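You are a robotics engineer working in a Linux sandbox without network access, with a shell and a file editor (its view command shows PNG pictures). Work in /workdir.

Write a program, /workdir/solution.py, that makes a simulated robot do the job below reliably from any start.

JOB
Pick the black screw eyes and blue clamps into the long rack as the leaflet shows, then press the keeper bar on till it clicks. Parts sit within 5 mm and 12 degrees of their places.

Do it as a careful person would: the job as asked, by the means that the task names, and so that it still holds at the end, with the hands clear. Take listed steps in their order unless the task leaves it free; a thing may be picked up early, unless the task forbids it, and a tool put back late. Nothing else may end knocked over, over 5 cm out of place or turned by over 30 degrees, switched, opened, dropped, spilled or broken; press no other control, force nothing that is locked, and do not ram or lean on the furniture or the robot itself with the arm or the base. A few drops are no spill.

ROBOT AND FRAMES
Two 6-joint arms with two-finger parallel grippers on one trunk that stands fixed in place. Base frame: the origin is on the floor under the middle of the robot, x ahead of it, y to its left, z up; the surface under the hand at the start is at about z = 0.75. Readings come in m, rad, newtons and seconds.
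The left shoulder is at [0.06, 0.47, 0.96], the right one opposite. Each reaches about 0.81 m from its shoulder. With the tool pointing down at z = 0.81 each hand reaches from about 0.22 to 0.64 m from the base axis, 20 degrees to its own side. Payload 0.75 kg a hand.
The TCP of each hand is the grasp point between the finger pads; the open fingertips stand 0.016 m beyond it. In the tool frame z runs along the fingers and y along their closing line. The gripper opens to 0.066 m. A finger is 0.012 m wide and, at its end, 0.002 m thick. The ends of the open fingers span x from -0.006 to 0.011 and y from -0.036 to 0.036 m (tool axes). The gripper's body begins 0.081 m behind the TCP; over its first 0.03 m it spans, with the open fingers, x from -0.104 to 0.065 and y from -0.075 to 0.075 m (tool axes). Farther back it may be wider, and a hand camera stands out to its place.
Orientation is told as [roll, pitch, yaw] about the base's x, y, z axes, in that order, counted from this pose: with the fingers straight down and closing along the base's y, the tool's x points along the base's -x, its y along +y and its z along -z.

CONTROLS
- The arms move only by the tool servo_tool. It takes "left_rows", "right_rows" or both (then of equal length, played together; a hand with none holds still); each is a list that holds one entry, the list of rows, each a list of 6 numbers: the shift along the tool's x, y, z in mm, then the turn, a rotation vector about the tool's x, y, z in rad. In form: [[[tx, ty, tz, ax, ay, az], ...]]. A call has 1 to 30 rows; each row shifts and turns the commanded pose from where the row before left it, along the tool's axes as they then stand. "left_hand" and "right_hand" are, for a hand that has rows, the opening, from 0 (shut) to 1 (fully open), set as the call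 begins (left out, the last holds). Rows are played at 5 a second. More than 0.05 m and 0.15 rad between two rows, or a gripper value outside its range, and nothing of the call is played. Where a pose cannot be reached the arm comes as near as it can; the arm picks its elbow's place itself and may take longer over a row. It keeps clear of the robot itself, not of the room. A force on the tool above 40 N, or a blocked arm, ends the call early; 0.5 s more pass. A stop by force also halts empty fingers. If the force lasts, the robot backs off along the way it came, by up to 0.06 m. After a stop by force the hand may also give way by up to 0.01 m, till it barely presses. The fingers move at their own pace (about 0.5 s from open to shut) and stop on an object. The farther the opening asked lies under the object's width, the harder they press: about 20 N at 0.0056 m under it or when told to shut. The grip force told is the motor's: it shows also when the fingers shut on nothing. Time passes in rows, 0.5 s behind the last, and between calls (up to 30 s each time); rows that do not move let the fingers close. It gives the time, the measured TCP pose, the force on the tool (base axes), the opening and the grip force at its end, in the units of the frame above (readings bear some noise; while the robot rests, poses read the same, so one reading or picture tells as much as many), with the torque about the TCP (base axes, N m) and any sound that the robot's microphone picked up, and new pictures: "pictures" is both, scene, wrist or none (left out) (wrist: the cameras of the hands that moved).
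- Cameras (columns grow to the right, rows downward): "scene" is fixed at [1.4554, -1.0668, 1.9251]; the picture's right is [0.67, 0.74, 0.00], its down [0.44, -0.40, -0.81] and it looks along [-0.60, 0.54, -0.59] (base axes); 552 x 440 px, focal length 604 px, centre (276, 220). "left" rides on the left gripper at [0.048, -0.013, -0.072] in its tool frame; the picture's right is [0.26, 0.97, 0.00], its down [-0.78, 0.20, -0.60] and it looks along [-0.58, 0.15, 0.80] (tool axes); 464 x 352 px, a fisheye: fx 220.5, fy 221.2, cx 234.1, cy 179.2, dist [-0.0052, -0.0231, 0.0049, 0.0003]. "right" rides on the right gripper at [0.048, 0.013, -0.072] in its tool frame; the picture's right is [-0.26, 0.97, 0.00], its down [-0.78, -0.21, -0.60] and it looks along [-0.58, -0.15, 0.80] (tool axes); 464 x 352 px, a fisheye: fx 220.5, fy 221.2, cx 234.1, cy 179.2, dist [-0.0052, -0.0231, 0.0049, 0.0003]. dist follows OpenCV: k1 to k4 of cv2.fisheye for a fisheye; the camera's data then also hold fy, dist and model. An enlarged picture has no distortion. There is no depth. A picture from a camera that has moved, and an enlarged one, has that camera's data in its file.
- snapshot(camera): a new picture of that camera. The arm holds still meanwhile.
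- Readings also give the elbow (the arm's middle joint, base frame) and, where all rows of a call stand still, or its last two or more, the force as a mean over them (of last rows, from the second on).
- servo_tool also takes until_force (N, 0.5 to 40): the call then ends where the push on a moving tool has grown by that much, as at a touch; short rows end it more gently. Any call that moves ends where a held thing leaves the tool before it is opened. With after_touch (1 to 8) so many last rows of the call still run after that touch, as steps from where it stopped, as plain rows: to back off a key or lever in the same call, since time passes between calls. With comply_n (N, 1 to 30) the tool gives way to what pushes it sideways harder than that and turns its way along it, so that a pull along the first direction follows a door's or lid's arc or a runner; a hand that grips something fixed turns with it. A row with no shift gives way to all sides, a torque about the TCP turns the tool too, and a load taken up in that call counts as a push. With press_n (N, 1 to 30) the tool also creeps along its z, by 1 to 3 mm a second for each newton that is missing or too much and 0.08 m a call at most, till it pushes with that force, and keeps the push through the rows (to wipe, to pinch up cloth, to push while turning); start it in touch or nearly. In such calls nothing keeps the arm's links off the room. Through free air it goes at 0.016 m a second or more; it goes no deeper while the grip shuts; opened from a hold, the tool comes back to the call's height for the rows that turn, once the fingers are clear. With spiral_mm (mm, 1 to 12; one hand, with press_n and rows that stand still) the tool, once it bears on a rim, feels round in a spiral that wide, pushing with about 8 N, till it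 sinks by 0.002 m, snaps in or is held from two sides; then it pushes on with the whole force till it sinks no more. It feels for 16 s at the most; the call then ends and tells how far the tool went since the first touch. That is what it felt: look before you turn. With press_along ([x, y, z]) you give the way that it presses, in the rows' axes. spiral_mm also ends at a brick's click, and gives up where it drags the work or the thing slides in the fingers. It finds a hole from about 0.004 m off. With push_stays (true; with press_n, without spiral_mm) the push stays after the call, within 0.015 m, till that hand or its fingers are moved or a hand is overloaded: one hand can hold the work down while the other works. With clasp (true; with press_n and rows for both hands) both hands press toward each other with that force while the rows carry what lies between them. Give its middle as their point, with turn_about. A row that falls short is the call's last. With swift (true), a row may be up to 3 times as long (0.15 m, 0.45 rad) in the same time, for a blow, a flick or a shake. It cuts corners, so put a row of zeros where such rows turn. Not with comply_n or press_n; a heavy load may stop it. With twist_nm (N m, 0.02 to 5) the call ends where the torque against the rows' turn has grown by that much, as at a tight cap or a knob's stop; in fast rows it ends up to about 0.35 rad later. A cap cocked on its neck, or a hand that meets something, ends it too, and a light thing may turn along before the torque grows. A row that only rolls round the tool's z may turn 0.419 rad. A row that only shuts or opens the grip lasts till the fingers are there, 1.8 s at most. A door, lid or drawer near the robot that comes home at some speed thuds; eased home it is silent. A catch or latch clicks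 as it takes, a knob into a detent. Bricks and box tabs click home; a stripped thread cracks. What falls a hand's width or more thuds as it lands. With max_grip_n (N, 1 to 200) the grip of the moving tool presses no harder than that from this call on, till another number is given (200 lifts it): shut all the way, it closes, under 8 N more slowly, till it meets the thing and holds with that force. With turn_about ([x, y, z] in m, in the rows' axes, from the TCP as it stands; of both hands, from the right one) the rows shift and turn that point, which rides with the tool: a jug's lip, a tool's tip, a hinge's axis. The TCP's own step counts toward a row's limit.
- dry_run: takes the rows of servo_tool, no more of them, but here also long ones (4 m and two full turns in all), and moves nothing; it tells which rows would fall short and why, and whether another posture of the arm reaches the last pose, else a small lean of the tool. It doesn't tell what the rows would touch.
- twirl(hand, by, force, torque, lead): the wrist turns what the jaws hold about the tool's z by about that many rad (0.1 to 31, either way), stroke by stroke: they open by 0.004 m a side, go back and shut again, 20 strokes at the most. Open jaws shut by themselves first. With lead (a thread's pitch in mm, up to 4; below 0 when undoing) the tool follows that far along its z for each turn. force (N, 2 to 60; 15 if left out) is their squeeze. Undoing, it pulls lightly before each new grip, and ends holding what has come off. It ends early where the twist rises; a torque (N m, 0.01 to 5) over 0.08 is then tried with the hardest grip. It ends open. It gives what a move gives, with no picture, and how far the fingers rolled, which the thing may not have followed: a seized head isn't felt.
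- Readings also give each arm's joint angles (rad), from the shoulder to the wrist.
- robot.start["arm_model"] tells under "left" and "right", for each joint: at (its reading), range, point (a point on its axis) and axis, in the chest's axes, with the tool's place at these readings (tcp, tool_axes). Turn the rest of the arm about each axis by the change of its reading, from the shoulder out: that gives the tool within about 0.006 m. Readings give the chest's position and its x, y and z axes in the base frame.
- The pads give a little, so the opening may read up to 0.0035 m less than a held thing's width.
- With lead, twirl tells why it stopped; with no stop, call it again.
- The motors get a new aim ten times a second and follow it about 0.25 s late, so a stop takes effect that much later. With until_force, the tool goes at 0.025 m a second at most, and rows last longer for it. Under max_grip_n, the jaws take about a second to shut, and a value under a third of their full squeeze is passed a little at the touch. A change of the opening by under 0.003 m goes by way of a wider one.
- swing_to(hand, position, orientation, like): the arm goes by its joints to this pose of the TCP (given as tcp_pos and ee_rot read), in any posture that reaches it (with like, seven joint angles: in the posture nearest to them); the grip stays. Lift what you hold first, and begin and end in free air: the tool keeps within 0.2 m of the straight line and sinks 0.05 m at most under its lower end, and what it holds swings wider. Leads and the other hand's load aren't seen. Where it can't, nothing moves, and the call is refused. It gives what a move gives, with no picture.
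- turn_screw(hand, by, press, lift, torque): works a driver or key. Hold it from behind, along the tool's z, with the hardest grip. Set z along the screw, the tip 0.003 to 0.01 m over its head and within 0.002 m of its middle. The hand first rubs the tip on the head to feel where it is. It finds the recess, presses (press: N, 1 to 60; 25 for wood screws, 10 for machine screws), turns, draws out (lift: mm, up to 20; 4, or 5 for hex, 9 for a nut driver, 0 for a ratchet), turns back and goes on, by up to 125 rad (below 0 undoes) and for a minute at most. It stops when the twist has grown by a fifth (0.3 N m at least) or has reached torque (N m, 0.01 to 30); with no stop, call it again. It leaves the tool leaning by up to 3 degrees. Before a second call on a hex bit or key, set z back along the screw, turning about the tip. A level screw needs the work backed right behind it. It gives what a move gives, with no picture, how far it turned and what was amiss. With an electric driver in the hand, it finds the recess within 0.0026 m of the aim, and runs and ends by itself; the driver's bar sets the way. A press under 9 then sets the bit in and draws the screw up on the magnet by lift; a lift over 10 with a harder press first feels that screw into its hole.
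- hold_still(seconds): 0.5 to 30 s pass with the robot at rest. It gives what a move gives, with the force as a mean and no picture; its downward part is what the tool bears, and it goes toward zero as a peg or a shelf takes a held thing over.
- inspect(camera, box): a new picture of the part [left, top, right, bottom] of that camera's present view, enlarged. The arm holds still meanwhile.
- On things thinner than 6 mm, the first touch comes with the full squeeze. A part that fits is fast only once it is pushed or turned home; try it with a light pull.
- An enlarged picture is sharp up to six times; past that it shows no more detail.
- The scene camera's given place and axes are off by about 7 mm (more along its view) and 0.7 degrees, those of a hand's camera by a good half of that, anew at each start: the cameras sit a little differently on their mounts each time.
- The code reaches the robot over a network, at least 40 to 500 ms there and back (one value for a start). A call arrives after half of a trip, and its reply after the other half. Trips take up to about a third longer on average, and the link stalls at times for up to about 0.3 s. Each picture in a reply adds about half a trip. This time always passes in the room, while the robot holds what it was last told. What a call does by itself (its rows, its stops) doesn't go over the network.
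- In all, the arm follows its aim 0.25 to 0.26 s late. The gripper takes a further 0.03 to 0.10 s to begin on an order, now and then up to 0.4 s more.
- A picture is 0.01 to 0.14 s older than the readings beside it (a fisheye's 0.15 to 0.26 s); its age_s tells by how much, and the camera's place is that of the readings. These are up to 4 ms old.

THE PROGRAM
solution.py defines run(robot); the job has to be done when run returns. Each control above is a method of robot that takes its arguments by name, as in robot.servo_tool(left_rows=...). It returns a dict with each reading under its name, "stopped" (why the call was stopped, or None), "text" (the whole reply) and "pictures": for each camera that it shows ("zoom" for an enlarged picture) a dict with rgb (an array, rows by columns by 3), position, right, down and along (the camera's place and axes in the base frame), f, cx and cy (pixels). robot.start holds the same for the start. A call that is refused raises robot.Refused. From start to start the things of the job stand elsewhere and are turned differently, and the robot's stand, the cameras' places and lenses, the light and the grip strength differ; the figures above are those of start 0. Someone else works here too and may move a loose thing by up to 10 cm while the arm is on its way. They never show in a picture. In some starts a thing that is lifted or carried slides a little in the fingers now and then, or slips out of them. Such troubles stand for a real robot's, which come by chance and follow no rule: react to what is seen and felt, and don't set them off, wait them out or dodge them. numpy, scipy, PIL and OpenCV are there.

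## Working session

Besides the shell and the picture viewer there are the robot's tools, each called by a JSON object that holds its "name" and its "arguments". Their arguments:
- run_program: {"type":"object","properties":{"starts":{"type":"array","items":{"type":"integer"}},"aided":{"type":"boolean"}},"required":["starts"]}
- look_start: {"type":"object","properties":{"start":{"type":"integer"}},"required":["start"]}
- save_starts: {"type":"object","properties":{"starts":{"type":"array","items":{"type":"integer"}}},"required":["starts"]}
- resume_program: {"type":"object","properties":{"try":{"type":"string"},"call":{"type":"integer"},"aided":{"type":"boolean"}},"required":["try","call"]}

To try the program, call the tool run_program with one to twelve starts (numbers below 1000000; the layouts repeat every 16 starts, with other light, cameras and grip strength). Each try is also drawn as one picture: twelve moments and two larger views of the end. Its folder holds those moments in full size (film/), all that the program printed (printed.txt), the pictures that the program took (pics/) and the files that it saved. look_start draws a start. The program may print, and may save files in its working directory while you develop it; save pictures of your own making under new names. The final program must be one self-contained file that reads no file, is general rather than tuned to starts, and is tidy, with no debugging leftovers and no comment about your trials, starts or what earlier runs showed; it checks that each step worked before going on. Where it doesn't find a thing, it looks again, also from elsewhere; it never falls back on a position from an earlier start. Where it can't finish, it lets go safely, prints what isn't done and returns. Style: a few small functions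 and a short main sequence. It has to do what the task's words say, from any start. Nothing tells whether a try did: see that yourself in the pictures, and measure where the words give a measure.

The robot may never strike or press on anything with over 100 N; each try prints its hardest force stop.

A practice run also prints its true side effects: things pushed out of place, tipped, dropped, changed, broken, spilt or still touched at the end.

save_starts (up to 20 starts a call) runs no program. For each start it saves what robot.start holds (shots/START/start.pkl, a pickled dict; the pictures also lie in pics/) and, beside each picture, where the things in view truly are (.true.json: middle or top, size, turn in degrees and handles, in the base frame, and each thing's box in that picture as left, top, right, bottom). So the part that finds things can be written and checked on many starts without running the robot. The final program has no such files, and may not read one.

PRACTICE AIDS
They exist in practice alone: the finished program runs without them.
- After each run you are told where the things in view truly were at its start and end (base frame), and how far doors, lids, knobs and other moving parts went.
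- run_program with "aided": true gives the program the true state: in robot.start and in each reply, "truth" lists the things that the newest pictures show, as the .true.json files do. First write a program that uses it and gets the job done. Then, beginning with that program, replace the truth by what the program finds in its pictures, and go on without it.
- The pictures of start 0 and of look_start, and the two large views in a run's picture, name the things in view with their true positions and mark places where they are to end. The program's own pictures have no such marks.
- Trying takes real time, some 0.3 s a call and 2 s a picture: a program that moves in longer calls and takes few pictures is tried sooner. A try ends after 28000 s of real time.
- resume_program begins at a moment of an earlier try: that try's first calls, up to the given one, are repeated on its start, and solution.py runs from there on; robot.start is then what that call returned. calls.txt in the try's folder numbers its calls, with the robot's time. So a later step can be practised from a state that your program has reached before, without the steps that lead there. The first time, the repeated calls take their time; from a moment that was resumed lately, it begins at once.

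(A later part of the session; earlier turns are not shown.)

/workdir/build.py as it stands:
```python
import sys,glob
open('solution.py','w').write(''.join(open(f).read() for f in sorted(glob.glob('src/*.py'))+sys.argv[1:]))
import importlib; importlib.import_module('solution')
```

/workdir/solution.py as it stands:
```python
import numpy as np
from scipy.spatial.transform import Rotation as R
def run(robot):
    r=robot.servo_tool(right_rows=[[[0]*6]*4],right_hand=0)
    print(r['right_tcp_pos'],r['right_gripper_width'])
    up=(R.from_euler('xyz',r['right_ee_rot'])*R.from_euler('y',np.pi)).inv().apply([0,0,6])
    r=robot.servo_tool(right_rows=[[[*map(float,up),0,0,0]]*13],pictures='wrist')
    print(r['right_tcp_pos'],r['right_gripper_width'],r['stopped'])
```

```bash
cd /workdir && python build.py && wc -l solution.py && sed -n 1,470p solution.py
```

```text
1222 solution.py
"""Fill the peg rack: three black screw eyes, three blue clamps, then the keeper bar.

Lengths are in mm and poses are 4 x 4 matrices in the base frame. Things are located by
fitting their outlines to the hand cameras' pictures. The outlines of the rack and of the
fingers in the same pictures correct the arms' readings.
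"""
import itertools
from dataclasses import dataclass, field

import cv2
import numpy as np
from numpy.linalg import inv, norm
from scipy.spatial.transform import Rotation

X, Y, Z = range(3)
TABLE_Z, PAD_Z, RACK_Z, FOAM_Z = 750, 761, 767, 790
TRUNK_X = 180
FULL_OPENING = 66
RANDOM = np.random.default_rng(0)


class Failed(Exception):
    """A step did not have the effect that it should have had."""


# ---------------------------------------------------------------- poses

def shift(x=0, y=0, z=0):
    place = np.stack(np.broadcast_arrays(x, y, z), -1)
    pose = np.tile(np.eye(4), place.shape[:-1] + (1, 1))
    pose[..., :3, 3] = place
    return pose


def turn(axis, angle):
    i, j = (axis + 1) % 3, (axis + 2) % 3
    pose = np.tile(np.eye(4), np.shape(angle) + (1, 1))
    pose[..., i, i] = pose[..., j, j] = np.cos(angle)
    pose[..., j, i], pose[..., i, j] = np.sin(angle), -np.sin(angle)
    return pose


def twist(step):
    """The pose for a shift and a rotation vector."""
    pose = shift(*step[:3])
    pose[:3, :3] = Rotation.from_rotvec(step[3:]).as_matrix()
    return pose


def untwist(pose):
    return np.concatenate([pose[..., :3, 3], Rotation.from_matrix(pose[..., :3, :3]).as_rotvec()], -1)


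def apply(pose, points):
    return np.atleast_2d(points) @ pose[..., :3, :3].swapaxes(-1, -2) + pose[..., None, :3, 3]


def unit(vector):
    return vector / np.maximum(norm(vector, axis=-1, keepdims=True), 1e-9)


def heading(pose):
    return np.arctan2(pose[Y, X], pose[X, X])


def grid(*ranges):
    return np.array(list(itertools.product(*ranges)), float)


DOWN = turn(Y, np.pi)


# ---------------------------------------------------------------- outlines
# A model is a list of short rods, one to a row: middle, direction, the side on which it can
# be an outline, radius, how strictly it keeps to that side, and colour.

DARK, GREY, BLUE, ORANGE, WHITE, YELLOW, LIT = range(7)


def wire(points, radius, colour, side=(0, 0, 0), strict=-1, step=2):
    rows = []
    for a, b in itertools.pairwise(np.array(points, float)):
        count = max(1, round(norm(b - a) / step))
        rows += [np.r_[a + (b - a) * (i + 0.5) / count, unit(b - a), side, radius, strict, colour]
                 for i in range(count)]
    return np.array(rows)


def block(middle, size, radius, colour, strict=0.707):
    half = np.array(size) / 2 - radius
    sides = [(np.roll([0, a, b], axis), np.eye(3)[axis]) for axis in (X, Y, Z) for a, b in grid((-1, 1), (-1, 1))]
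    return np.vstack([wire([middle + half * (side - way), middle + half * (side + way)],
                           radius, colour, unit(side), strict, 3) for side, way in sides])


def rim(points, colour, step=3):
    """The edge of a level face that lies to the left of the line through the points."""
    return np.vstack([wire([a, b], 0, colour, np.cross(unit(b - a), [0, 0, 1]), 0.3, step)
                      for a, b in itertools.pairwise(np.array(points, float))])


def sheet_of(length, width, colour, z=0, step=8):
    corners = np.array([(1, 1, 1), (-1, 1, 1), (-1, -1, 1), (1, -1, 1), (1, 1, 1)]) * [length / 2, width / 2, z]
    return rim(corners, colour, step)


def wall(length):
    return placed(rim([(-length / 2, -1.55, 3.2), (length / 2, -1.55, 3.2)], LIT), turn(Z, [0, np.pi]))


def arc(radius, z=0, half=180, count=13):
    return apply(turn(Z, np.radians(np.linspace(-half, half, count))), [radius, 0, z])[:, 0]


def placed(model, poses):
    return np.vstack([np.c_[apply(pose, model[:, :3]), model[:, 3:6] @ pose[:3, :3].T,
                            model[:, 6:9] @ pose[:3, :3].T, model[:, 9:]] for pose in poses])


def sleeve(start, end):
    """The blue sleeve of a clamp's lever. Seen steeply, its sides mirror the ground and only its top shows."""
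    way, angles = np.sign(end - start), np.radians([90, 60, 30, 0, 0, -30, -60, -90])
    normals = np.c_[way * np.cos(angles), 0 * angles, np.sin(angles)]
    tip = np.repeat([(end - 3 * way, 0, 1.3), (end - 3 * way, 0, -1.3)], 4, 0) + 3 * normals
    rows = [wire(point + grid([0], (-0.75, 0.75), [0]), 1.8, BLUE, normal, 0.965, 0.5)
            for point, normal in zip(tip, normals)]
    for a, b in itertools.pairwise(np.vstack([(start, 0, 4.3), tip, (start, 0, -4.3)])):
        side = np.cross(unit(b - a), [0, way, 0])
        rows.append(wire([a, b], 1.8, BLUE, side, -0.1 if side[Z] > 0.1 else 0.4, 1.5))
    return np.vstack(rows)


def finger_corners(width, back):
    """The corners of both fingers, so far behind their tips, in the tool frame."""
    tip = np.array([(8.4, 0, 0), (-1.4, 0, 0), (-1.4, 1.4, 0), (8.4, 1.4, 0)]) + [0, width / 2 - 0.2, 15.5]
    corners = tip + back * np.array([(0.28, 0.04, -1), (-0.36, 0.1, -1), (-0.19, 0.3, -1), (0.21, 0.43, -1)])
    return np.array([corners, corners * [1, -1, 1]])


def finger_model(width):
    rows = []
    for tip, root, sign in zip(finger_corners(width, 0), finger_corners(width, 26), (1, -1)):
        for i, side in enumerate([(1, -1, 0.3), (-1, -1, 0.3), (-1, 1, 0.7), (1, 1, 0.7)]):
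            rows.append(wire([tip[i], root[i]], 0, DARK, unit(np.multiply(side, [1, sign, 1])), 0.65))
        rows.append(wire(tip[:2], 0, DARK, unit([0, -sign, 1]), 0.7))
        rows.append(wire(tip[2:], 0, DARK, unit([0, sign, 1.4]), 0.7))
    return np.vstack(rows)


PEGS = shift(26, [41, 88, 135], 0)
POCKETS = shift(-16.7, [-21.85, -75.85, -129.85], 0)
LEVERS = shift(y=[8.4, -8.4]) @ turn(Z, [-0.26, 0.26])

PEG_MODEL = np.vstack([wire([(0, 0, 24), (0, 0, 47)], 3.7, WHITE), rim(arc(16.6, 7, count=25), LIT, 5)])
POCKET_MODEL = np.vstack([placed(wall(48), shift(y=[13.9, -13.9]) @ turn(Z, [-0.263, 0.263])),
                          placed(wall(36), [shift(-29.5) @ turn(Z, np.pi / 2)])])
RACK_MODEL = np.vstack([block([0, 0, -3], (100, 330, 6), 2, ORANGE),
                        placed(PEG_MODEL, PEGS), placed(POCKET_MODEL, POCKETS)])
EYE_MODEL = np.vstack([wire([(-22, -0.6, 0), *arc(12.95, 0, 124, 28), (-22, 0.6, 0)], 2.85, DARK),
                       wire([(-25, 0, 0), (-31, 0, 0)], 2.85, DARK), wire([(-32, 0, 0), (-62, 0, 0)], 2.3, DARK)])
CLAMP_MODEL = placed(np.vstack([sleeve(-3, -24.8), sleeve(17.5, 24.6)]), LEVERS)
BAR_MODEL = np.vstack([[rod for rod in block([0, 0, 0], (125, 18, 16), 0.3, DARK, 0.86) if rod[Z] < 7],
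                       sheet_of(125, 18, GREY, 8, 2)])
PAD_MODEL = sheet_of(220, 560, YELLOW)
FOAM_MODEL = rim([(0, 50, 0), (0, -250, 0)], LIT, 8)
PANEL = shift(-96) @ turn(Y, np.radians(-62)) @ shift(148)
LEAFLET_MODEL = np.vstack([sheet_of(193, 420, WHITE), placed(sheet_of(297, 420, WHITE), [PANEL])])


# ---------------------------------------------------------------- pictures

def camera_pose(picture):
    pose = shift(*np.multiply(picture["position"], 1000))
    pose[:3, :3] = Rotation.from_matrix(np.c_[picture["right"], picture["down"], picture["along"]]).as_matrix()
    return pose


class View:
    """An enlarged picture with the pose of its camera and the joint angles of its arm."""

    def __init__(self, picture, pose, angles=None):
        self.rgb = cv2.GaussianBlur(picture["rgb"].astype(np.float32), (0, 0), 0.7)
        self.focal, self.middle = picture["f"], np.array([picture["cx"], picture["cy"]]) - 0.5
        self.pose, self.angles, self.shows_rack = pose, angles, False
        self.clear = np.pad(np.ones(np.subtract(self.rgb.shape[:2], 8), np.float32), 4)

    def project(self, points):
        local = apply(inv(self.pose), points)
        return local[..., :2] / np.maximum(local[..., 2:], 5) * self.focal + self.middle

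    def hide(self, points):
        cv2.fillConvexPoly(self.clear, cv2.convexHull(self.project(points).round().astype(np.int32)), 0)


def sample(image, pixels):
    """The image at a table of pixel positions."""
    return cv2.remap(image, pixels.astype(np.float32), None, cv2.INTER_LINEAR)


def outline(model, pose, view):
    """Points, outward normals and colours of the outline that the view should show."""
    across = np.cross(model[:, 3:6], unit(model[:, :3] - apply(inv(pose), view.pose[:3, 3])))
    rods, across = np.vstack([model, model]), np.vstack([across, -across])
    normals = unit(across)
    points = apply(pose, rods[:, :3] + normals * rods[:, 9:10])
    keep = ((normals * rods[:, 6:9]).sum(1) >= rods[:, 10]) & (norm(across, axis=1) > 0.25)
    keep &= sample(view.clear, view.project(points)[None])[0] > 0.5
    return points[keep], normals[keep] @ pose[:3, :3].T, rods[keep, 11]


def edge_strength(strips, colours):
    """How strongly each strip of pixels steps from its colour to the warm tones of the workplace."""
    red, green, blue = strips.transpose(2, 0, 1)
    warmth = red - blue
    hue = (green - blue) / np.maximum(warmth, 1)
    (red_in, blue_in, warm_in, hue_in), (red_out, blue_out, warm_out, hue_out) = (
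        np.roll([red, blue, warmth, hue], by, 2) for by in (2, -3))
    dull = warm_in < 0.5 * warm_out
    orange = (hue_in < 0.48) & (warm_in > 0.4 * red_in)
    fits = np.choose(colours, [dull & (red_in < 0.85 * red_out),
                               warm_in * red_out < 0.6 * warm_out * red_in,
                               dull & (np.minimum(warm_in, np.roll(warm_in, 1, 1)) < 4),
                               orange & (hue_in < hue_out - 0.07) & (red_in > 0.6 * red_out),
                               dull & (blue_in > blue_out),
                               (hue_in > hue_out + 0.04) & (warm_in > 0.25 * red_in) & (hue_out > 0.42),
                               (abs(hue_in - hue_out) < 0.2) & (warm_in > 0.3 * red_in)])
    level = np.select([colours == GREY, colours == ORANGE, colours == YELLOW, colours == LIT],
                      [-2.5 * warmth, 2 * red - 3 * green + 0.6 * blue, 250 * hue, red + green], -warmth)
    fits &= warm_out > np.maximum(0.25 * red_out, 15)
    fits |= (colours == BLUE) & (warm_in < np.minimum(4 * warm_out, -25))  # a full blue stands out on any ground
    return np.roll(level, 1, 1) - np.roll(level, -1, 1), fits


def find_edges(model, pose, view, reach):
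    """For each outline point: how it moves with the pose, how far off its edge is (or nan),
    how much a pixel is there, and what it counts for among the points that cover it."""
    points, normals, colours = outline(model, pose, view)
    if not len(points):
        return np.zeros((0, 9))
    pixels, flat = view.project(points), normals @ view.pose[:3, :2]
    scale = apply(inv(view.pose), points)[:, Z] / view.focal * norm(flat, axis=1)
    span = np.clip(reach / scale, 2.5, 40)[:, None]
    steps = np.arange(-int(span.max()) - 4, int(span.max()) + 5)
    strips = sample(view.rgb, pixels[:, None] + unit(flat)[:, None] * steps[:, None])
    slope, fits = edge_strength(strips, colours.astype(int)[:, None])
    fits &= (abs(steps) <= span) & (slope > 5) & (slope >= np.roll(slope, 1, 1)) & (slope >= np.roll(slope, -1, 1))
    best = np.maximum((fits * slope * np.exp(-1.5 * (steps / span) ** 2)).argmax(1), 1)
    before, peak, after = (slope[np.arange(len(best)), best + i] for i in (-1, 0, 1))
    offset = steps[best] + 0.5 * (before - after) / np.minimum(before - 2 * peak + after, -1e-6)
    own_normals = normals @ pose[:3, :3]
    _, cell, crowd = np.unique((pixels * scale.mean() // 1.2) @ [1, 1e4], return_inverse=True, return_counts=True)
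    return np.c_[own_normals, np.cross(apply(inv(pose), points), own_normals),
                 np.where(fits.any(1), offset * scale, np.nan), scale, 1 / crowd[cell]]


@dataclass
class Fit:
    pose: np.ndarray
    covariance: np.ndarray
    matched: float
    share: float

    @property
    def merit(self):
        return self.matched * self.share ** 0.5

    def __gt__(self, other):
        return self.merit > other.merit


def fit(model, guess, views, covariance, reach, rough=0.35, nudge=np.zeros(6)):
    """Moves the model from a guessed pose until its outline lies on the edges in the views."""
    pose, prior = guess @ twist(nudge), inv(covariance)
    for reach in np.maximum(np.geomspace(reach, 2.5 * rough, 3 + round(np.sqrt(reach))), 3.5 * rough):
        edges = np.vstack([find_edges(model, pose, view, reach) for view in views])
        found = edges[np.isfinite(edges[:, 6])]
        motion, offset, noise = found[:, :6], found[:, 6], np.hypot(found[:, 7], rough)
        step = np.zeros(6)
        for tolerance in reach * np.array([1, 0.5, 0.25, 0.2]):
            weight = 1 / (1 + ((offset - motion @ step) / np.maximum(tolerance, noise / 2)) ** 2) / noise ** 2
            information = motion.T * weight @ motion + prior
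            step = inv(information) @ (motion.T * weight @ offset - prior @ untwist(inv(guess) @ pose))
        pose = pose @ twist(step)
    matched = found[abs(offset - motion @ step) < noise, 8].sum()
    return Fit(pose, inv(information), matched, matched / max(edges[:, 8].sum(), 1))


def best_fit(model, guesses, *details):
    return max(fit(model, guess, *details) for guess in guesses)


def plainer(plain, free):
    """The fit with less freedom, unless the other one is clearly better."""
    return free if free.matched > 1.13 * plain.matched and free.share > 1.13 * plain.share else plain


def spread(mm, rad):
    """The covariance of a pose that is uncertain by so much along and about its own axes."""
    return np.diag(np.r_[np.broadcast_to(mm, 3), np.broadcast_to(rad, 3)] ** 2.0)


def level_spread(pose, mm, rad):
    """The same for a pose that is uncertain along the base's axes and about the upright."""
    axes = np.kron(np.eye(2), pose[:3, :3])
    return axes.T @ spread(mm, [0.002, 0.002, rad]) @ axes


def colour_mask(view, colour):
    red, green, blue = view.rgb.transpose(2, 0, 1)
    warmth = red - blue
    around = cv2.morphologyEx(warmth, cv2.MORPH_CLOSE, np.ones((31, 31)))
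    warm = (warmth > np.maximum(0.3 * red, 18)) & (warmth > 0.45 * around)
    masks = {DARK: ~warm & (blue < red + 25) & (red < 130),
             BLUE: blue > np.maximum(1.2 * red, red + 10),
             ORANGE: (warmth > 0.4 * red + 10) & (green - blue < 0.47 * warmth),
             LIT: warm}
    return masks[colour] * view.clear


def likely_poses(model, poses, view, count):
    """The poses at which the model best covers its colour in the view, each slid to where it does."""
    mask = cv2.GaussianBlur(colour_mask(view, model[0, 11]), (0, 0), view.focal / norm((poses[0] - view.pose)[:3, 3]))
    slides = grid(range(-27, 28, 3), range(-27, 28, 3), [0])
    moves = view.project(poses[0, :3, 3] + slides) - view.project(poses[0, :3, 3])
    scores = np.zeros((len(poses), len(slides)))
    for score, pose in zip(scores, poses):
        points, normals, _ = outline(model, pose, view)
        if len(points):
            inner, outer = (sample(mask, view.project(points + by * normals) + moves[:, None]) for by in (-1.6, 2.4))
            score += (inner - outer - 0.2).sum(1)
    return [shift(*slides[scores[i].argmax()]) @ poses[i] for i in np.argsort(-scores.max(1))[:count]]


# ---------------------------------------------------------------- arms

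UPPER_ARM, FOREARM, HAND = 305.9, 300, 199.7
LOWEST = np.array([-2.9, -1.2, 0.42, -1.5, 0.3, -2.98])
HIGHEST = np.array([2.9, 1.39, 2.7, 1.5, 2.13, 2.98])
LEEWAY = np.array([0.1, 0.022, 0.12, 0.1, 0.06, 0.06])  # from these limits to the joints' ends
SPIN = np.eye(6)[5]
FRICTION_SLACK = np.array([5.3, 13, 6.5, 1.5, 1, 4.5]) / 1000
LEAST_TURN = np.array([1.2, 2.5, 3, 2, 2, 3]) / 1000
DROOP = np.array([0, -14, -3, 0, -4, 0]) / 1000


class Arm:
    def __init__(self, robot, side, errors):
        self.robot, self.side, self.reply = robot, side, robot.start
        self.shoulder = 1000 * np.add(robot.start["chest position"], robot.start["arm_model"][side]["point"][1])
        self.shoulder = self.shoulder.round()
        self.lens = robot.start["pictures"][side]
        self.mount = inv(self.reading) @ camera_pose(self.lens)
        self.command, self.lead = self.angles + DROOP, DROOP
        self.errors = errors
        self.load = self.hold = None  # what the fingers hold, and its pose in the tool frame
        self.source = None  # the pose of the tool as it picked that up
        self.clicked = False

    @property
    def reading(self):
        roll, pitch, yaw = self.reply[f"{self.side}_ee_rot"]
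        place = np.multiply(self.reply[f"{self.side}_tcp_pos"], 1000)
        return shift(*place) @ turn(Z, yaw) @ turn(Y, pitch) @ turn(X, roll) @ DOWN

    @property
    def angles(self):
        return self.inverse(self.reading)

    @property
    def width(self):
        return 1000 * self.reply[f"{self.side}_gripper_width"]

    def links(self, angles):
        """The poses of the forearm, at the elbow, and of the tool."""
        swing, lean, bend, roll, pitch, spin = np.moveaxis(angles, -1, 0)
        elbow = shift(*self.shoulder) @ turn(Z, swing) @ turn(Y, lean) @ shift(z=UPPER_ARM) @ turn(Y, bend)
        return elbow, elbow @ shift(z=FOREARM) @ turn(Z, roll) @ turn(Y, pitch) @ turn(Z, spin) @ shift(z=HAND)

    def inverse(self, tool):
        wrist = tool[..., :3, 3] - HAND * tool[..., :3, Z] - self.shoulder
        length = norm(wrist, axis=-1)
        swing = np.arctan2(wrist[..., Y], wrist[..., X])
        bend = np.arccos(np.clip((length ** 2 - UPPER_ARM ** 2 - FOREARM ** 2) / (2 * UPPER_ARM * FOREARM), -1, 1))
        lean = np.arccos(wrist[..., Z] / length) - np.arctan2(np.sin(bend), UPPER_ARM / FOREARM + np.cos(bend))
        hand = turn(Y, -lean - bend) @ turn(Z, -swing) @ tool
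        return np.stack([swing, lean, bend, np.arctan2(hand[..., Y, Z], hand[..., X, Z]),
                         np.arccos(np.clip(hand[..., Z, Z], -1, 1)), np.arctan2(hand[..., Z, Y], -hand[..., Z, X])], -1)

    def misreading(self, angles):
        """How far the joints truly stand from their readings: by offset, by sag and by scale."""
        _, lean, bend, roll, pitch, _ = np.moveaxis(angles, -1, 0)
        out, up = np.sin(lean + bend), np.cos(lean + bend)
        elbow = 0.3 * out + 0.08 * (out * np.cos(pitch) + up * np.cos(roll) * np.sin(pitch))
        levers = np.stack([0 * out, elbow + 0.3 * np.sin(lean), elbow, -0.08 * out * np.sin(roll) * np.sin(pitch),
                           0.08 * (up * np.sin(pitch) + out * np.cos(roll) * np.cos(pitch)), 0 * out], -1)
        return self.errors[0] + self.errors[1] * levers + self.errors[2] * (angles - [0, 0.8, 0.8, 0, 1.3, 0])

    def tool_at(self, angles):
        return self.links(angles + self.misreading(angles))[1]

    def camera_at(self, angles):
        return self.tool_at(angles) @ self.mount @ twist(self.errors[3])

    def angles_for(self, tool):
        true = self.inverse(tool)
        return true - self.misreading(true - self.misreading(true))

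    def reaches(self, tools, slack=0):
        angles = self.angles_for(tools)
        return ((angles > LOWEST - slack) & (angles < HIGHEST + slack)).all(-1)

    @property
    def tool(self):
        return self.tool_at(self.angles)

    def listen(self, reply):
        self.clicked |= any(sound in str(reply.get("heard")) for sound in ("snap", "click"))
        return reply

    def play(self, rows, opening=None, **options):
        if opening is not None:
            options[f"{self.side}_hand"] = float(np.clip(opening / FULL_OPENING, 0, 1))
        for first in range(0, len(rows), 30):
            options[f"{self.side}_rows"] = [rows[first:first + 30].tolist()]
            self.reply = self.listen(self.robot.servo_tool(**options))
            if self.reply["stopped"] or "out of reach" in self.reply["text"] or "press_n" in options:
                self.command, self.lead = self.angles + DROOP, DROOP
                return False
        return True

    def move(self, goal, step=30, touching=False, **options):
        """Turns the joints to the goal. Each is commanded ahead by what its friction takes up."""
        change = goal - self.angles
        slack = np.sign(change) * (abs(change) > LEAST_TURN) * FRICTION_SLACK
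        start, self.command = self.command, np.clip(goal + self.lead + slack, LOWEST - LEEWAY, HIGHEST + LEEWAY)
        for count in itertools.count(1):
            poses = self.links(np.linspace(start, self.command, count + 1))[1]
            rows = untwist(inv(poses[:-1]) @ poses[1:])
            if norm(rows[:, :3], axis=1).max() <= step and norm(rows[:, 3:], axis=1).max() <= 0.13:
                break
        arrived = self.play(np.vstack([rows, np.zeros((1, 6))]), **options)
        if touching:
            return
        if not arrived:
            raise Failed(f"the {self.side} arm was stopped: {self.reply['stopped'] or 'out of reach'}")
        trust = np.clip(0.35 + 2 * abs(change).max(), 0, 0.9)
        self.lead = np.clip(self.lead + trust * (goal - self.angles), -0.05, 0.05)

    def picture(self, points, margin):
        """An enlarged picture of the points and a margin around them, with the fingers masked."""
        camera = self.camera_at(self.angles)
        local = np.vstack(apply(inv(camera) @ shift(*margin * grid((-1, 1), (-1, 1)).T), points))
        flat = local[:, :2] / np.maximum(local[:, 2:], 5)
        corners = np.clip([flat.min(0), flat.max(0)], [-1.3, -1.15], [1.3, 0.7])
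        box = unit(corners) * np.arctan(norm(corners, axis=1, keepdims=True)) * self.lens["f"]
        size = self.lens["rgb"].shape[1::-1]
        box = np.clip(box + [self.lens["cx"], self.lens["cy"]], [[0, 0], [40, 40]], [np.subtract(size, 40), size])
        reply = self.listen(self.robot.inspect(camera=self.side, box=box.round().astype(int).ravel().tolist()))
        view = View(reply["pictures"]["zoom"], camera, self.angles)
        for finger in np.concatenate([finger_corners(self.width, back) for back in (-1.5, 80)], 1):
            view.hide(apply(self.tool, finger))
        return view


# ---------------------------------------------------------------- the parts

FINGERTIP = shift(3.5, 0, 15.5)
BOTH_WAYS = turn(Z, [0, np.pi])
ON_RING = turn(Z, np.radians(range(-90, 91, 30))) @ shift(12.95) @ turn(Z, np.pi / 2)
GRIP = np.dtype([("tool", float, (4, 4)), ("shut", float, (4, 4)), ("opening", float), ("cost", float),
```

```bash
cd /workdir && sed -n 470,865p solution.py
```

```text
GRIP = np.dtype([("tool", float, (4, 4)), ("shut", float, (4, 4)), ("opening", float), ("cost", float),
                 ("for_seat", bool)])


def grips(places, opening, depths, pitch=40, roll=30, round_bar=False, cost=0, for_seat=True):
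    """Tool poses in a part's frame, leant by up to so many degrees, before and after the fingers have shut
    and squared the part up."""
    leans = (np.radians(np.linspace(-most, most, 2 * round(most / 9) + 1)) for most in (pitch, roll))
    depth, pitch, roll = grid(depths, *leans).T
    square = shift(z=4.9 * abs(np.sin(pitch)) - depth) @ turn(Y, pitch) @ turn(X, np.pi) @ inv(FINGERTIP)
    places = places.reshape(-1, 1, 4, 4)
    table = np.zeros((len(places), len(depth)), GRIP)
    table["tool"] = places @ turn(X, roll) @ square
    table["shut"] = table["tool"] if round_bar else places @ square
    table["opening"], table["for_seat"] = opening, for_seat
    table["cost"] = cost + (depth - depths[0]) ** 2 + 10 * pitch ** 2 + (20 if round_bar else 40) * roll ** 2
    return table.ravel()


def rolled(degrees, keel=0):
    """Attitudes of a part that is rolled about its lower edge, which runs at the angle keel to its length."""
    return turn(X, np.radians(degrees)) @ turn(Z, -keel * np.sign(degrees))


@dataclass(eq=False)
class Kind:
    name: str
    count: int
    model: np.ndarray
    proof: tuple  # so many points of its outline, and such a share of them, have to be seen
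    blob: tuple  # greatest width and least area of its colour, seen from above
    lies: np.ndarray  # the attitudes in which it may lie
    boxes: list  # poses and sizes that enclose it
    grips: np.ndarray
    seats: np.ndarray  # in the rack's frame
    heights: tuple  # over its seat: free of everything, just over what guides it, and inside that


@dataclass(eq=False)
class Thing:
    kind: Kind
    pose: np.ndarray
    seat: np.ndarray = None  # its pose in the rack's frame, once it is in place

    @property
    def seated(self):
        return self.seat is not None

    @property
    def points(self):
        return apply(self.pose, self.kind.model[:, :3])

    @property
    def middle(self):
        return self.points.mean(0)

    @property
    def hulls(self):
        return [apply(self.pose @ pose, grid(*[(-0.5, 0.5)] * 3) * size) for pose, size in self.kind.boxes]


EYE = Kind(
    "black screw eye", 3, EYE_MODEL, proof=(65, 0.5), blob=(18, 150), lies=rolled([0, -40, 40]),
    boxes=[(shift(), (31, 31, 5.5)), (shift(-41), (53, 6, 5.5))],
    grips=np.r_[grips(shift(-35), 14, (2.7, 1.7, 0.7), roll=45, round_bar=True),
                grips(shift(-35) @ BOTH_WAYS[1], 14, (2.7, 1.2), roll=45, round_bar=True, cost=8, for_seat=False),
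                grips(ON_RING @ BOTH_WAYS[:, None], 13, [2.7], roll=18, cost=1, for_seat=False)],
    seats=PEGS @ shift(z=10.75), heights=(60, 12, 1))
CLAMP = Kind(
    "blue clamp", 3, CLAMP_MODEL, proof=(25, 0.3), blob=(36, 50),
    lies=rolled([0, -21, 21, -42, 42, -65, 65, 90], keel=0.26),
    boxes=[(lever, (51, 4, 12)) for lever in LEVERS],
    grips=np.r_[grips(LEVERS @ shift(-18, 0, 3), 11, (2.7, 1.5)),
                grips(LEVERS @ shift(-18, 0, 3) @ BOTH_WAYS[1], 11, [2.7], cost=8, for_seat=False),
                grips(shift(20, 0, 3) @ BOTH_WAYS, 20, (4, 2.5), roll=18, cost=6, for_seat=False),
                grips(LEVERS @ rolled([90, -90]) @ shift(z=14) @ BOTH_WAYS[:, None], 25, (4, 2), for_seat=False)],
    seats=POCKETS @ shift(-0.8, 0, 6), heights=(25, 8, 0.5))
BAR = Kind(
    "keeper bar", 1, BAR_MODEL, proof=(90, 0.5), blob=(42, 1100), lies=rolled([0]),
    boxes=[(shift(), (125, 18, 16))],
    grips=np.r_[grips(BOTH_WAYS @ shift(8, 0, 2), 27, (6, 4), pitch=30, roll=14),
                grips(BOTH_WAYS[:, None] @ shift([-54, -30, 0, 30, 54], 0, 4), 24, (7, 4, 1), pitch=30, roll=24,
                      cost=1, for_seat=False)],
    seats=PEGS[1] @ shift(z=48) @ turn(Z, np.pi / 2) @ BOTH_WAYS, heights=(30, 15, 6))
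KINDS = EYE, CLAMP, BAR


# ---------------------------------------------------------------- what is known of the workplace

ARM_ERRORS = np.array([[0.025, 0.025, 0.025, 0.04, 0.04, 0.04], [0, 0.03, 0.03, 0.25, 0.25, 0],
                       [0.008, 0.015, 0.015, 0.015, 0.015, 0.003], [4, 4, 4, 0.007, 0.007, 0.007]]).ravel()
FIRST_DOUBT = np.r_[0, 0, 0, ARM_ERRORS, ARM_ERRORS]
DRIFT = np.r_[0.15, 0.15, 0.0007, np.tile(np.pad(np.full(6, 0.0002), (0, 18)), 2)]


class Cell:
    def __init__(self, robot):
        self.robot = robot
        self.state = np.zeros(3 + 2 * len(ARM_ERRORS))  # the rack's x, y and yaw, then each arm's errors
        self.covariance, self.calibrated = np.diag(FIRST_DOUBT ** 2), False
        self.arms = [Arm(robot, side, errors)
                     for side, errors in zip(("left", "right"), self.state[3:].reshape(2, 4, 6))]
        self.things = []
        self.furniture = {"trunk": (shift(TRUNK_X - 200, 0, 726), (400, 2000, 200)),
                          "table": (shift(450, 0, TABLE_Z - 101), (900, 2000, 200)),
                          "leaflet": (shift(450, 0, TABLE_Z), (400, 2000, 540))}  # anywhere, until it is seen
        self.middle = None  # where the rack stood at first
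        self.setbacks = 0
        self.attempts = []  # the tool poses of the picks that have not succeeded

    @property
    def rack(self):
        return shift(*self.state[:2], RACK_Z) @ turn(Z, self.state[2])

    def change(self, step):
        """Adds to the state. Parts that are in the rack go with it."""
        self.state[:len(step)] += step
        for thing in self.things:
            if thing.seated:
                thing.pose = self.rack @ thing.seat

    def doubt_rack(self, mm):
        self.covariance[:3, :3] += np.diag([mm, mm, mm / 200]) ** 2

    def learn(self, arm, view, model, where):
        """Kalman update of the state from a model whose pose, where(), follows from that state."""
        angles = arm.angles
        expected = inv(where()) @ arm.camera_at(angles)
        nudged = []
        for i in range(len(self.state)):
            self.state[i] += 1e-5
            nudged.append(expected @ inv(arm.camera_at(angles)) @ where())
            self.state[i] -= 1e-5
        slope = untwist(np.array(nudged)).T / 1e-5
        prior = slope @ self.covariance @ slope.T + spread(0.25, 0.001)
        doubt = np.sqrt(prior[:3, :3].trace())
        nudges = [np.zeros(6), *RANDOM.normal(size=(int(doubt), 6)) @ np.linalg.cholesky(prior).T]
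        found = max(fit(model, where(), [view], prior, min(2 + 2.5 * doubt, 25), nudge=nudge) for nudge in nudges)
        if (found.matched < 25 + 5 * doubt * (model is RACK_MODEL)
                or found.share < 0.45 + min(doubt / 50, 15 / found.matched)):
            return False
        gain = self.covariance @ slope.T @ inv(prior)
        self.change(gain @ untwist(inv(where()) @ found.pose))
        self.covariance -= gain @ (prior - found.covariance) @ gain.T
        view.pose = arm.camera_at(angles)
        return True

    def hide_things(self, view, but=None):
        for thing in self.things:
            for hull in thing.hulls if thing is not but else []:
                view.hide(hull)

    def look(self, arm, points, margin):
        """A picture of the points and their surroundings. What it shows of the rack is learned from."""
        view = arm.picture(points, margin)
        clear = view.clear.copy()
        self.hide_things(view)
        self.covariance += np.diag(DRIFT ** 2)
        view.shows_rack = self.learn(arm, view, RACK_MODEL, lambda: self.rack)
        view.clear = clear
        return view

    def sees_rack(self, arm):
        return self.look(arm, apply(self.rack, RACK_MODEL[:, :3]), 12).shows_rack

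    def obstacles(self, without):
        rack = [(shift(z=-3), (100, 330, 6)), *((pocket @ shift(z=1), (62, 44, 3)) for pocket in POCKETS)]
        for peg in PEGS:
            rack += [(peg @ shift(z=25), (12, 12, 54)), (peg @ shift(z=4), (32, 32, 8)),
                     (peg @ shift(-56, 0, 7), (6, 18, 14))]
        boxes = [*self.furniture.values(), *((self.rack @ pose, size) for pose, size in rack)]
        return boxes + [(thing.pose @ pose, size) for thing in self.things if thing is not without
                        for pose, size in thing.kind.boxes]

    def things_at(self, spot):
        return [thing for thing in self.things if norm((thing.middle - spot)[:2]) < 16]

    def free_seats(self, thing):
        taken = [other.pose for other in self.known(thing.kind) if other is not thing]
        seats = self.rack @ thing.kind.seats
        return seats[[all(norm((pose - seat)[:2, 3]) > 20 for pose in taken) for seat in seats]]

    def is_seat(self, kind, pose):
        return any(norm(error[:2]) < 3.7 and abs(error[Z]) < 2.8 and norm(error[3:]) < 0.09
                   for error in untwist(inv(self.rack @ kind.seats) @ pose))

    def known(self, kind):
        return [thing for thing in self.things if thing.kind is kind]

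    def missing(self, kind):
        return kind.count - sum(thing.seated for thing in self.known(kind))


# ---------------------------------------------------------------- planning

BODY = np.vstack([grid((-76, -40, 0, 37), (-47, 0, 47), [-109], [36]), grid((-60, 0), [0], (-150, -195), [42])])
BODY_GUARD = np.array([(4, 22, -21, 54), (4, -22, -21, 54), (-6, 35, -107, 81), (-6, -35, -107, 81)])
GUARDED = (shift(-60, 0, 726), (400, 2000, 200))  # the robot stops short of this part of itself
LEANS = np.array([twist([0, 0, 0, x, y, 0]) for x, y in grid(*[np.linspace(-0.6, 0.6, 7)] * 2)])
STOPOVER_COST, HIGHEST_COST = 4, 90


def overlap(middles, radii, boxes):
    """The squared depths to which each set of balls sinks into the boxes."""
    total = np.zeros(middles.shape[:-2])
    for pose, size in boxes:
        x, y, z = np.moveaxis(abs((middles - pose[:3, 3]) @ pose[:3, :3]) - np.divide(size, 2), -1, 0)
        total += np.maximum(radii - np.maximum(np.maximum(x, y), z), 0).max(-1) ** 2
    return total


def intrusion(cell, arm, angles, opening, thing=None, margin=0):
    """How badly the arm, in each of these postures, would meet anything but the thing.
    The leaflet, which tips easily, gets a wider berth."""
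    balls = [BODY]
    for back in (0, 4, 9, 16, 25, 36, 50, 70):
        corners = finger_corners(opening, back)
        points = np.vstack([*corners, corners[:, 2:].mean(1)])
        balls.append(np.insert(points, 3, 0.08 * back + margin, 1))
    if arm.load and margin:
        balls.append(np.insert(apply(arm.hold, arm.load.kind.model[::6, :3]), 3, 4 + margin, 1))
    balls = np.vstack(balls)
    elbow, tool = arm.links(angles + arm.misreading(angles))
    hand, radii = apply(tool, balls[:, :3]), balls[:, 3]
    return (overlap(hand, radii, cell.obstacles(thing or arm.load))
            + overlap(hand, radii + 14 + 2 * margin, [cell.furniture["leaflet"]]) / 16
            + overlap(apply(elbow, grid([0], [0], range(0, 301, 30))), 38 + margin, cell.furniture.values())
            + overlap(apply(arm.links(angles)[1], BODY_GUARD[:, :3]), BODY_GUARD[:, 3], [GUARDED]) / 4)


def effort(cell, arm, tools, reached, opening, thing=None):
    """What each tool pose costs in lean and in closeness to other things; infinite if not reached."""
    lean = np.arccos(np.clip(-tools[..., Z, Z], -1, 1))
    fine = reached & (lean < 1)
    cost = np.full(fine.shape, np.inf)
    cost[fine] = 10 * lean[fine] ** 2 + 2 * intrusion(cell, arm, arm.angles_for(tools[fine]), opening, thing)
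    return cost


def grip_efforts(cell, arm, thing, poses, table, stage):
    """The effort of each grip (columns) on the thing in each of the poses (rows)."""
    cost = np.zeros((len(poses), len(table)))
    slack = SPIN * (0.2 if stage == "tool" else -0.04)
    for opening in np.unique(table["opening"]):
        some = table["opening"] == opening
        tools = poses[:, None] @ table[stage][some]
        reached = arm.reaches(tools, slack) & arm.reaches(shift(z=70) @ tools, slack)
        cost[:, some] = effort(cell, arm, tools, reached, opening, thing)
    return cost


def stopovers(cell, thing):
    """Free places on the pad to set the thing down, and the cost of getting it from there to a seat."""
    kind, (pad, size) = thing.kind, cell.furniture["pad"]

    def resting(poses):
        return shift(z=PAD_Z - (apply(poses, kind.model[:, :3])[..., Z] - kind.model[:, 9]).min(-1)) @ poses

    x, y, yaw = grid(range(-75, 76, 25), range(-240, 241, 30), np.radians(range(0, 360, 30))).T
    places = resting(shift(pad[X, 3] + x, pad[Y, 3] + y) @ turn(Z, yaw) @ shift(*-kind.model[:, :3].mean(0)))
    points = apply(places, kind.model[::4, :3])
    on_pad = (abs(apply(inv(pad), points)[..., :2]) < np.divide(size[:2], 2) - 10).all((1, 2))
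    places = places[on_pad & (overlap(points * [1, 1, 0] + [0, 0, PAD_Z + 15], 14, cell.obstacles(thing)) < 9)]
    table = kind.grips[kind.grips["for_seat"] & (kind.grips["cost"] < 1.6)]
    onward = [table["cost"] + grip_efforts(cell, arm, thing, places, table, "tool")
              + grip_efforts(cell, arm, thing, cell.free_seats(thing), table, "shut").min(0, initial=30)
              for arm in cell.arms]
    lies = kind.lies[kind.lies[:, Z, Z] > 0.7]  # let go like this, it falls flat
    costs = STOPOVER_COST + np.min(onward, (0, 2))[:, None] + 17 * (1 - lies[:, Z, Z])
    return resting(places[:, None] @ lies).reshape(-1, 4, 4), costs.reshape(-1, 1)


@dataclass(order=True)
class Plan:
    cost: float
    arm: Arm = field(compare=False)
    grip: np.void = field(compare=False, default=None)
    target: np.ndarray = field(compare=False, default=None)


def plan_with(cell, arm, thing, table):
    """The cheapest way to a seat with one of these grips: straight there, or by way of the pad."""
    def cheapest(table, targets, extra):
        cost = table["cost"] + extra + grip_efforts(cell, arm, thing, targets, table, "shut")
        if not cost.size:
            return Plan(np.inf, arm)
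        target, grip = np.unravel_index(cost.argmin(), cost.shape)
        return Plan(cost.min(), arm, table[grip], targets[target])

    plan = cheapest(table[table["for_seat"]][:120], cell.free_seats(thing), 0)
    if plan.cost > table["cost"][0] + STOPOVER_COST:
        return min(plan, cheapest(table[:10], *stopovers(cell, thing)))
    return plan


def plan_pick(cell, arm, thing):
    table = thing.kind.grips.copy()
    table["cost"] += grip_efforts(cell, arm, thing, thing.pose[None], table, "tool")[0]
    for tool in cell.attempts:  # grips like one that failed give way to others
        difference = untwist(inv(tool) @ thing.pose @ table["tool"]) / np.repeat([15, 0.5], 3)
        table["cost"] += 12 / (1 + norm(difference, axis=1) ** 2)
    return plan_with(cell, arm, thing, table[np.argsort(table["cost"])])


# ---------------------------------------------------------------- moving

NODS = np.array([twist([0, 0, 0, x, y, 0]) for x, y in sorted(grid(*[np.linspace(-0.18, 0.18, 13)] * 2), key=norm)])


def posture(arm, tool):
    """The joint angles for a tool pose, leant about the fingertips as little as it takes to reach it."""
    tools = tool @ FINGERTIP @ NODS @ inv(FINGERTIP)
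    reached = arm.reaches(tools, LEEWAY / 2 + SPIN)
    if not reached.any():
        raise Failed(f"the {arm.side} hand does not reach {tool[:3, 3].round()}")
    return arm.angles_for(tools[reached.argmax()])


def within_limits(angles):
    return angles.clip(LOWEST - LEEWAY / 2, HIGHEST + LEEWAY / 2)


def hazard(cell, arm, routes, opening):
    """What each route, a list of postures, costs in length and in closeness to things."""
    postures = np.linspace(routes[:, :-1], routes[:, 1:], 15, axis=2)
    elbows, tools = arm.links(postures)
    steps = norm(np.diff(apply(tools, [(0, 0, 0), (-80, 0, -110)]), axis=2), axis=-1).max(-1)
    over_shoulder = np.maximum(130 - norm((apply(elbows, [0, 0, FOREARM]) - arm.shoulder)[..., 0, :2], axis=-1), 0)
    closeness = intrusion(cell, arm, postures, opening, margin=8) + over_shoulder ** 2
    return ((1 + closeness[..., 1:] + closeness[..., :-1]) * steps).sum((1, 2))


def travel(cell, arm, tool, **options):
    """Takes the arm to a tool pose, by a raised detour where the straight way is not free."""
    start, goal = arm.angles, within_limits(posture(arm, tool))
    opening = max(arm.width, options.get("opening", 0))
    routes = np.tile([start, start, goal, goal], (80, 1, 1))
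    stops = [goal]
    if intrusion(cell, arm, np.linspace(start, goal, 31), opening, margin=8).max() > 4:
        detours = RANDOM.normal([0, -0.3, 0, 0, 0.3, 0], [0.15, 0.15, 0.15, 0, 0.1, 0.3], (80, 2, 6))
        routes[:, 1:3] = within_limits(routes[:, 1:3] + detours * RANDOM.random((80, 2, 1)) ** 2)
        stops = routes[hazard(cell, arm, routes, opening).argmin(), 1:]
    for stop in stops:
        arm.move(stop, **options)


def creep(arm, tool, touching=False):
    arm.move(within_limits(np.unwrap([arm.angles, posture(arm, tool)], axis=0)[1]), 6, touching)


def settle(arm, tool, tolerance, tries=6):
    """Repeats a short move until the fingertips are within the tolerance along x, y and z."""
    for _ in range(tries):
        creep(arm, tool)
        if norm(((arm.tool - tool) @ FINGERTIP)[:3, 3] / tolerance) < 1:
            return True
    return False


def upright(arm):
    """The attitude of the tool in which its camera looks straight ahead and down."""
    return turn(Z, -0.26 * np.sign(arm.shoulder[Y])) @ DOWN


def park(cell, arm):
    pose = shift(250, 620 if arm.side == "left" else -370, 1120) @ upright(arm)
    if norm((arm.tool - pose)[:3, 3]) > 60:
        travel(cell, arm, pose)


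def aim(cell, arm, spot, offset, opening, yaw=0):
    """Parks the other arm and brings the spot to the offset in the tool's frame, as upright as may be,
    and so that the camera sees it past the trunk and from another side than it does now."""
    for other in cell.arms:
        if other is not arm:
            park(cell, other)
    yaws = np.linspace(-3, 3, 21)
    tools = shift(*spot) @ LEANS[:, None] @ turn(Z, yaw + yaws) @ upright(arm) @ shift(*np.negative(offset))
    cost = effort(cell, arm, tools, arm.reaches(tools), FULL_OPENING) + 3 * yaws ** 2
    cameras = (tools @ arm.mount)[..., :3, 3]
    cost += overlap(np.linspace(spot, cameras, 9, axis=-2)[..., 3:, :], 14, [cell.furniture["trunk"]]) / 8
    cost += np.maximum(7 - norm(cameras - (arm.tool @ arm.mount)[:3, 3], axis=-1) / 10, 0) ** 2
    if cost.min() > HIGHEST_COST:
        raise Failed(f"the {arm.side} hand cannot get a view of {np.round(spot)}")
    travel(cell, arm, tools[np.unravel_index(cost.argmin(), cost.shape)], opening=opening)


# ---------------------------------------------------------------- finding things

AREA = np.moveaxis(np.mgrid[150:720:1.5, -450:650:1.5, PAD_Z + 3:PAD_Z + 4][..., 0], 0, -1)


def disc(width):
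    return cv2.getStructuringElement(cv2.MORPH_ELLIPSE, (round(width / 3) * 2 + 1,) * 2)
```

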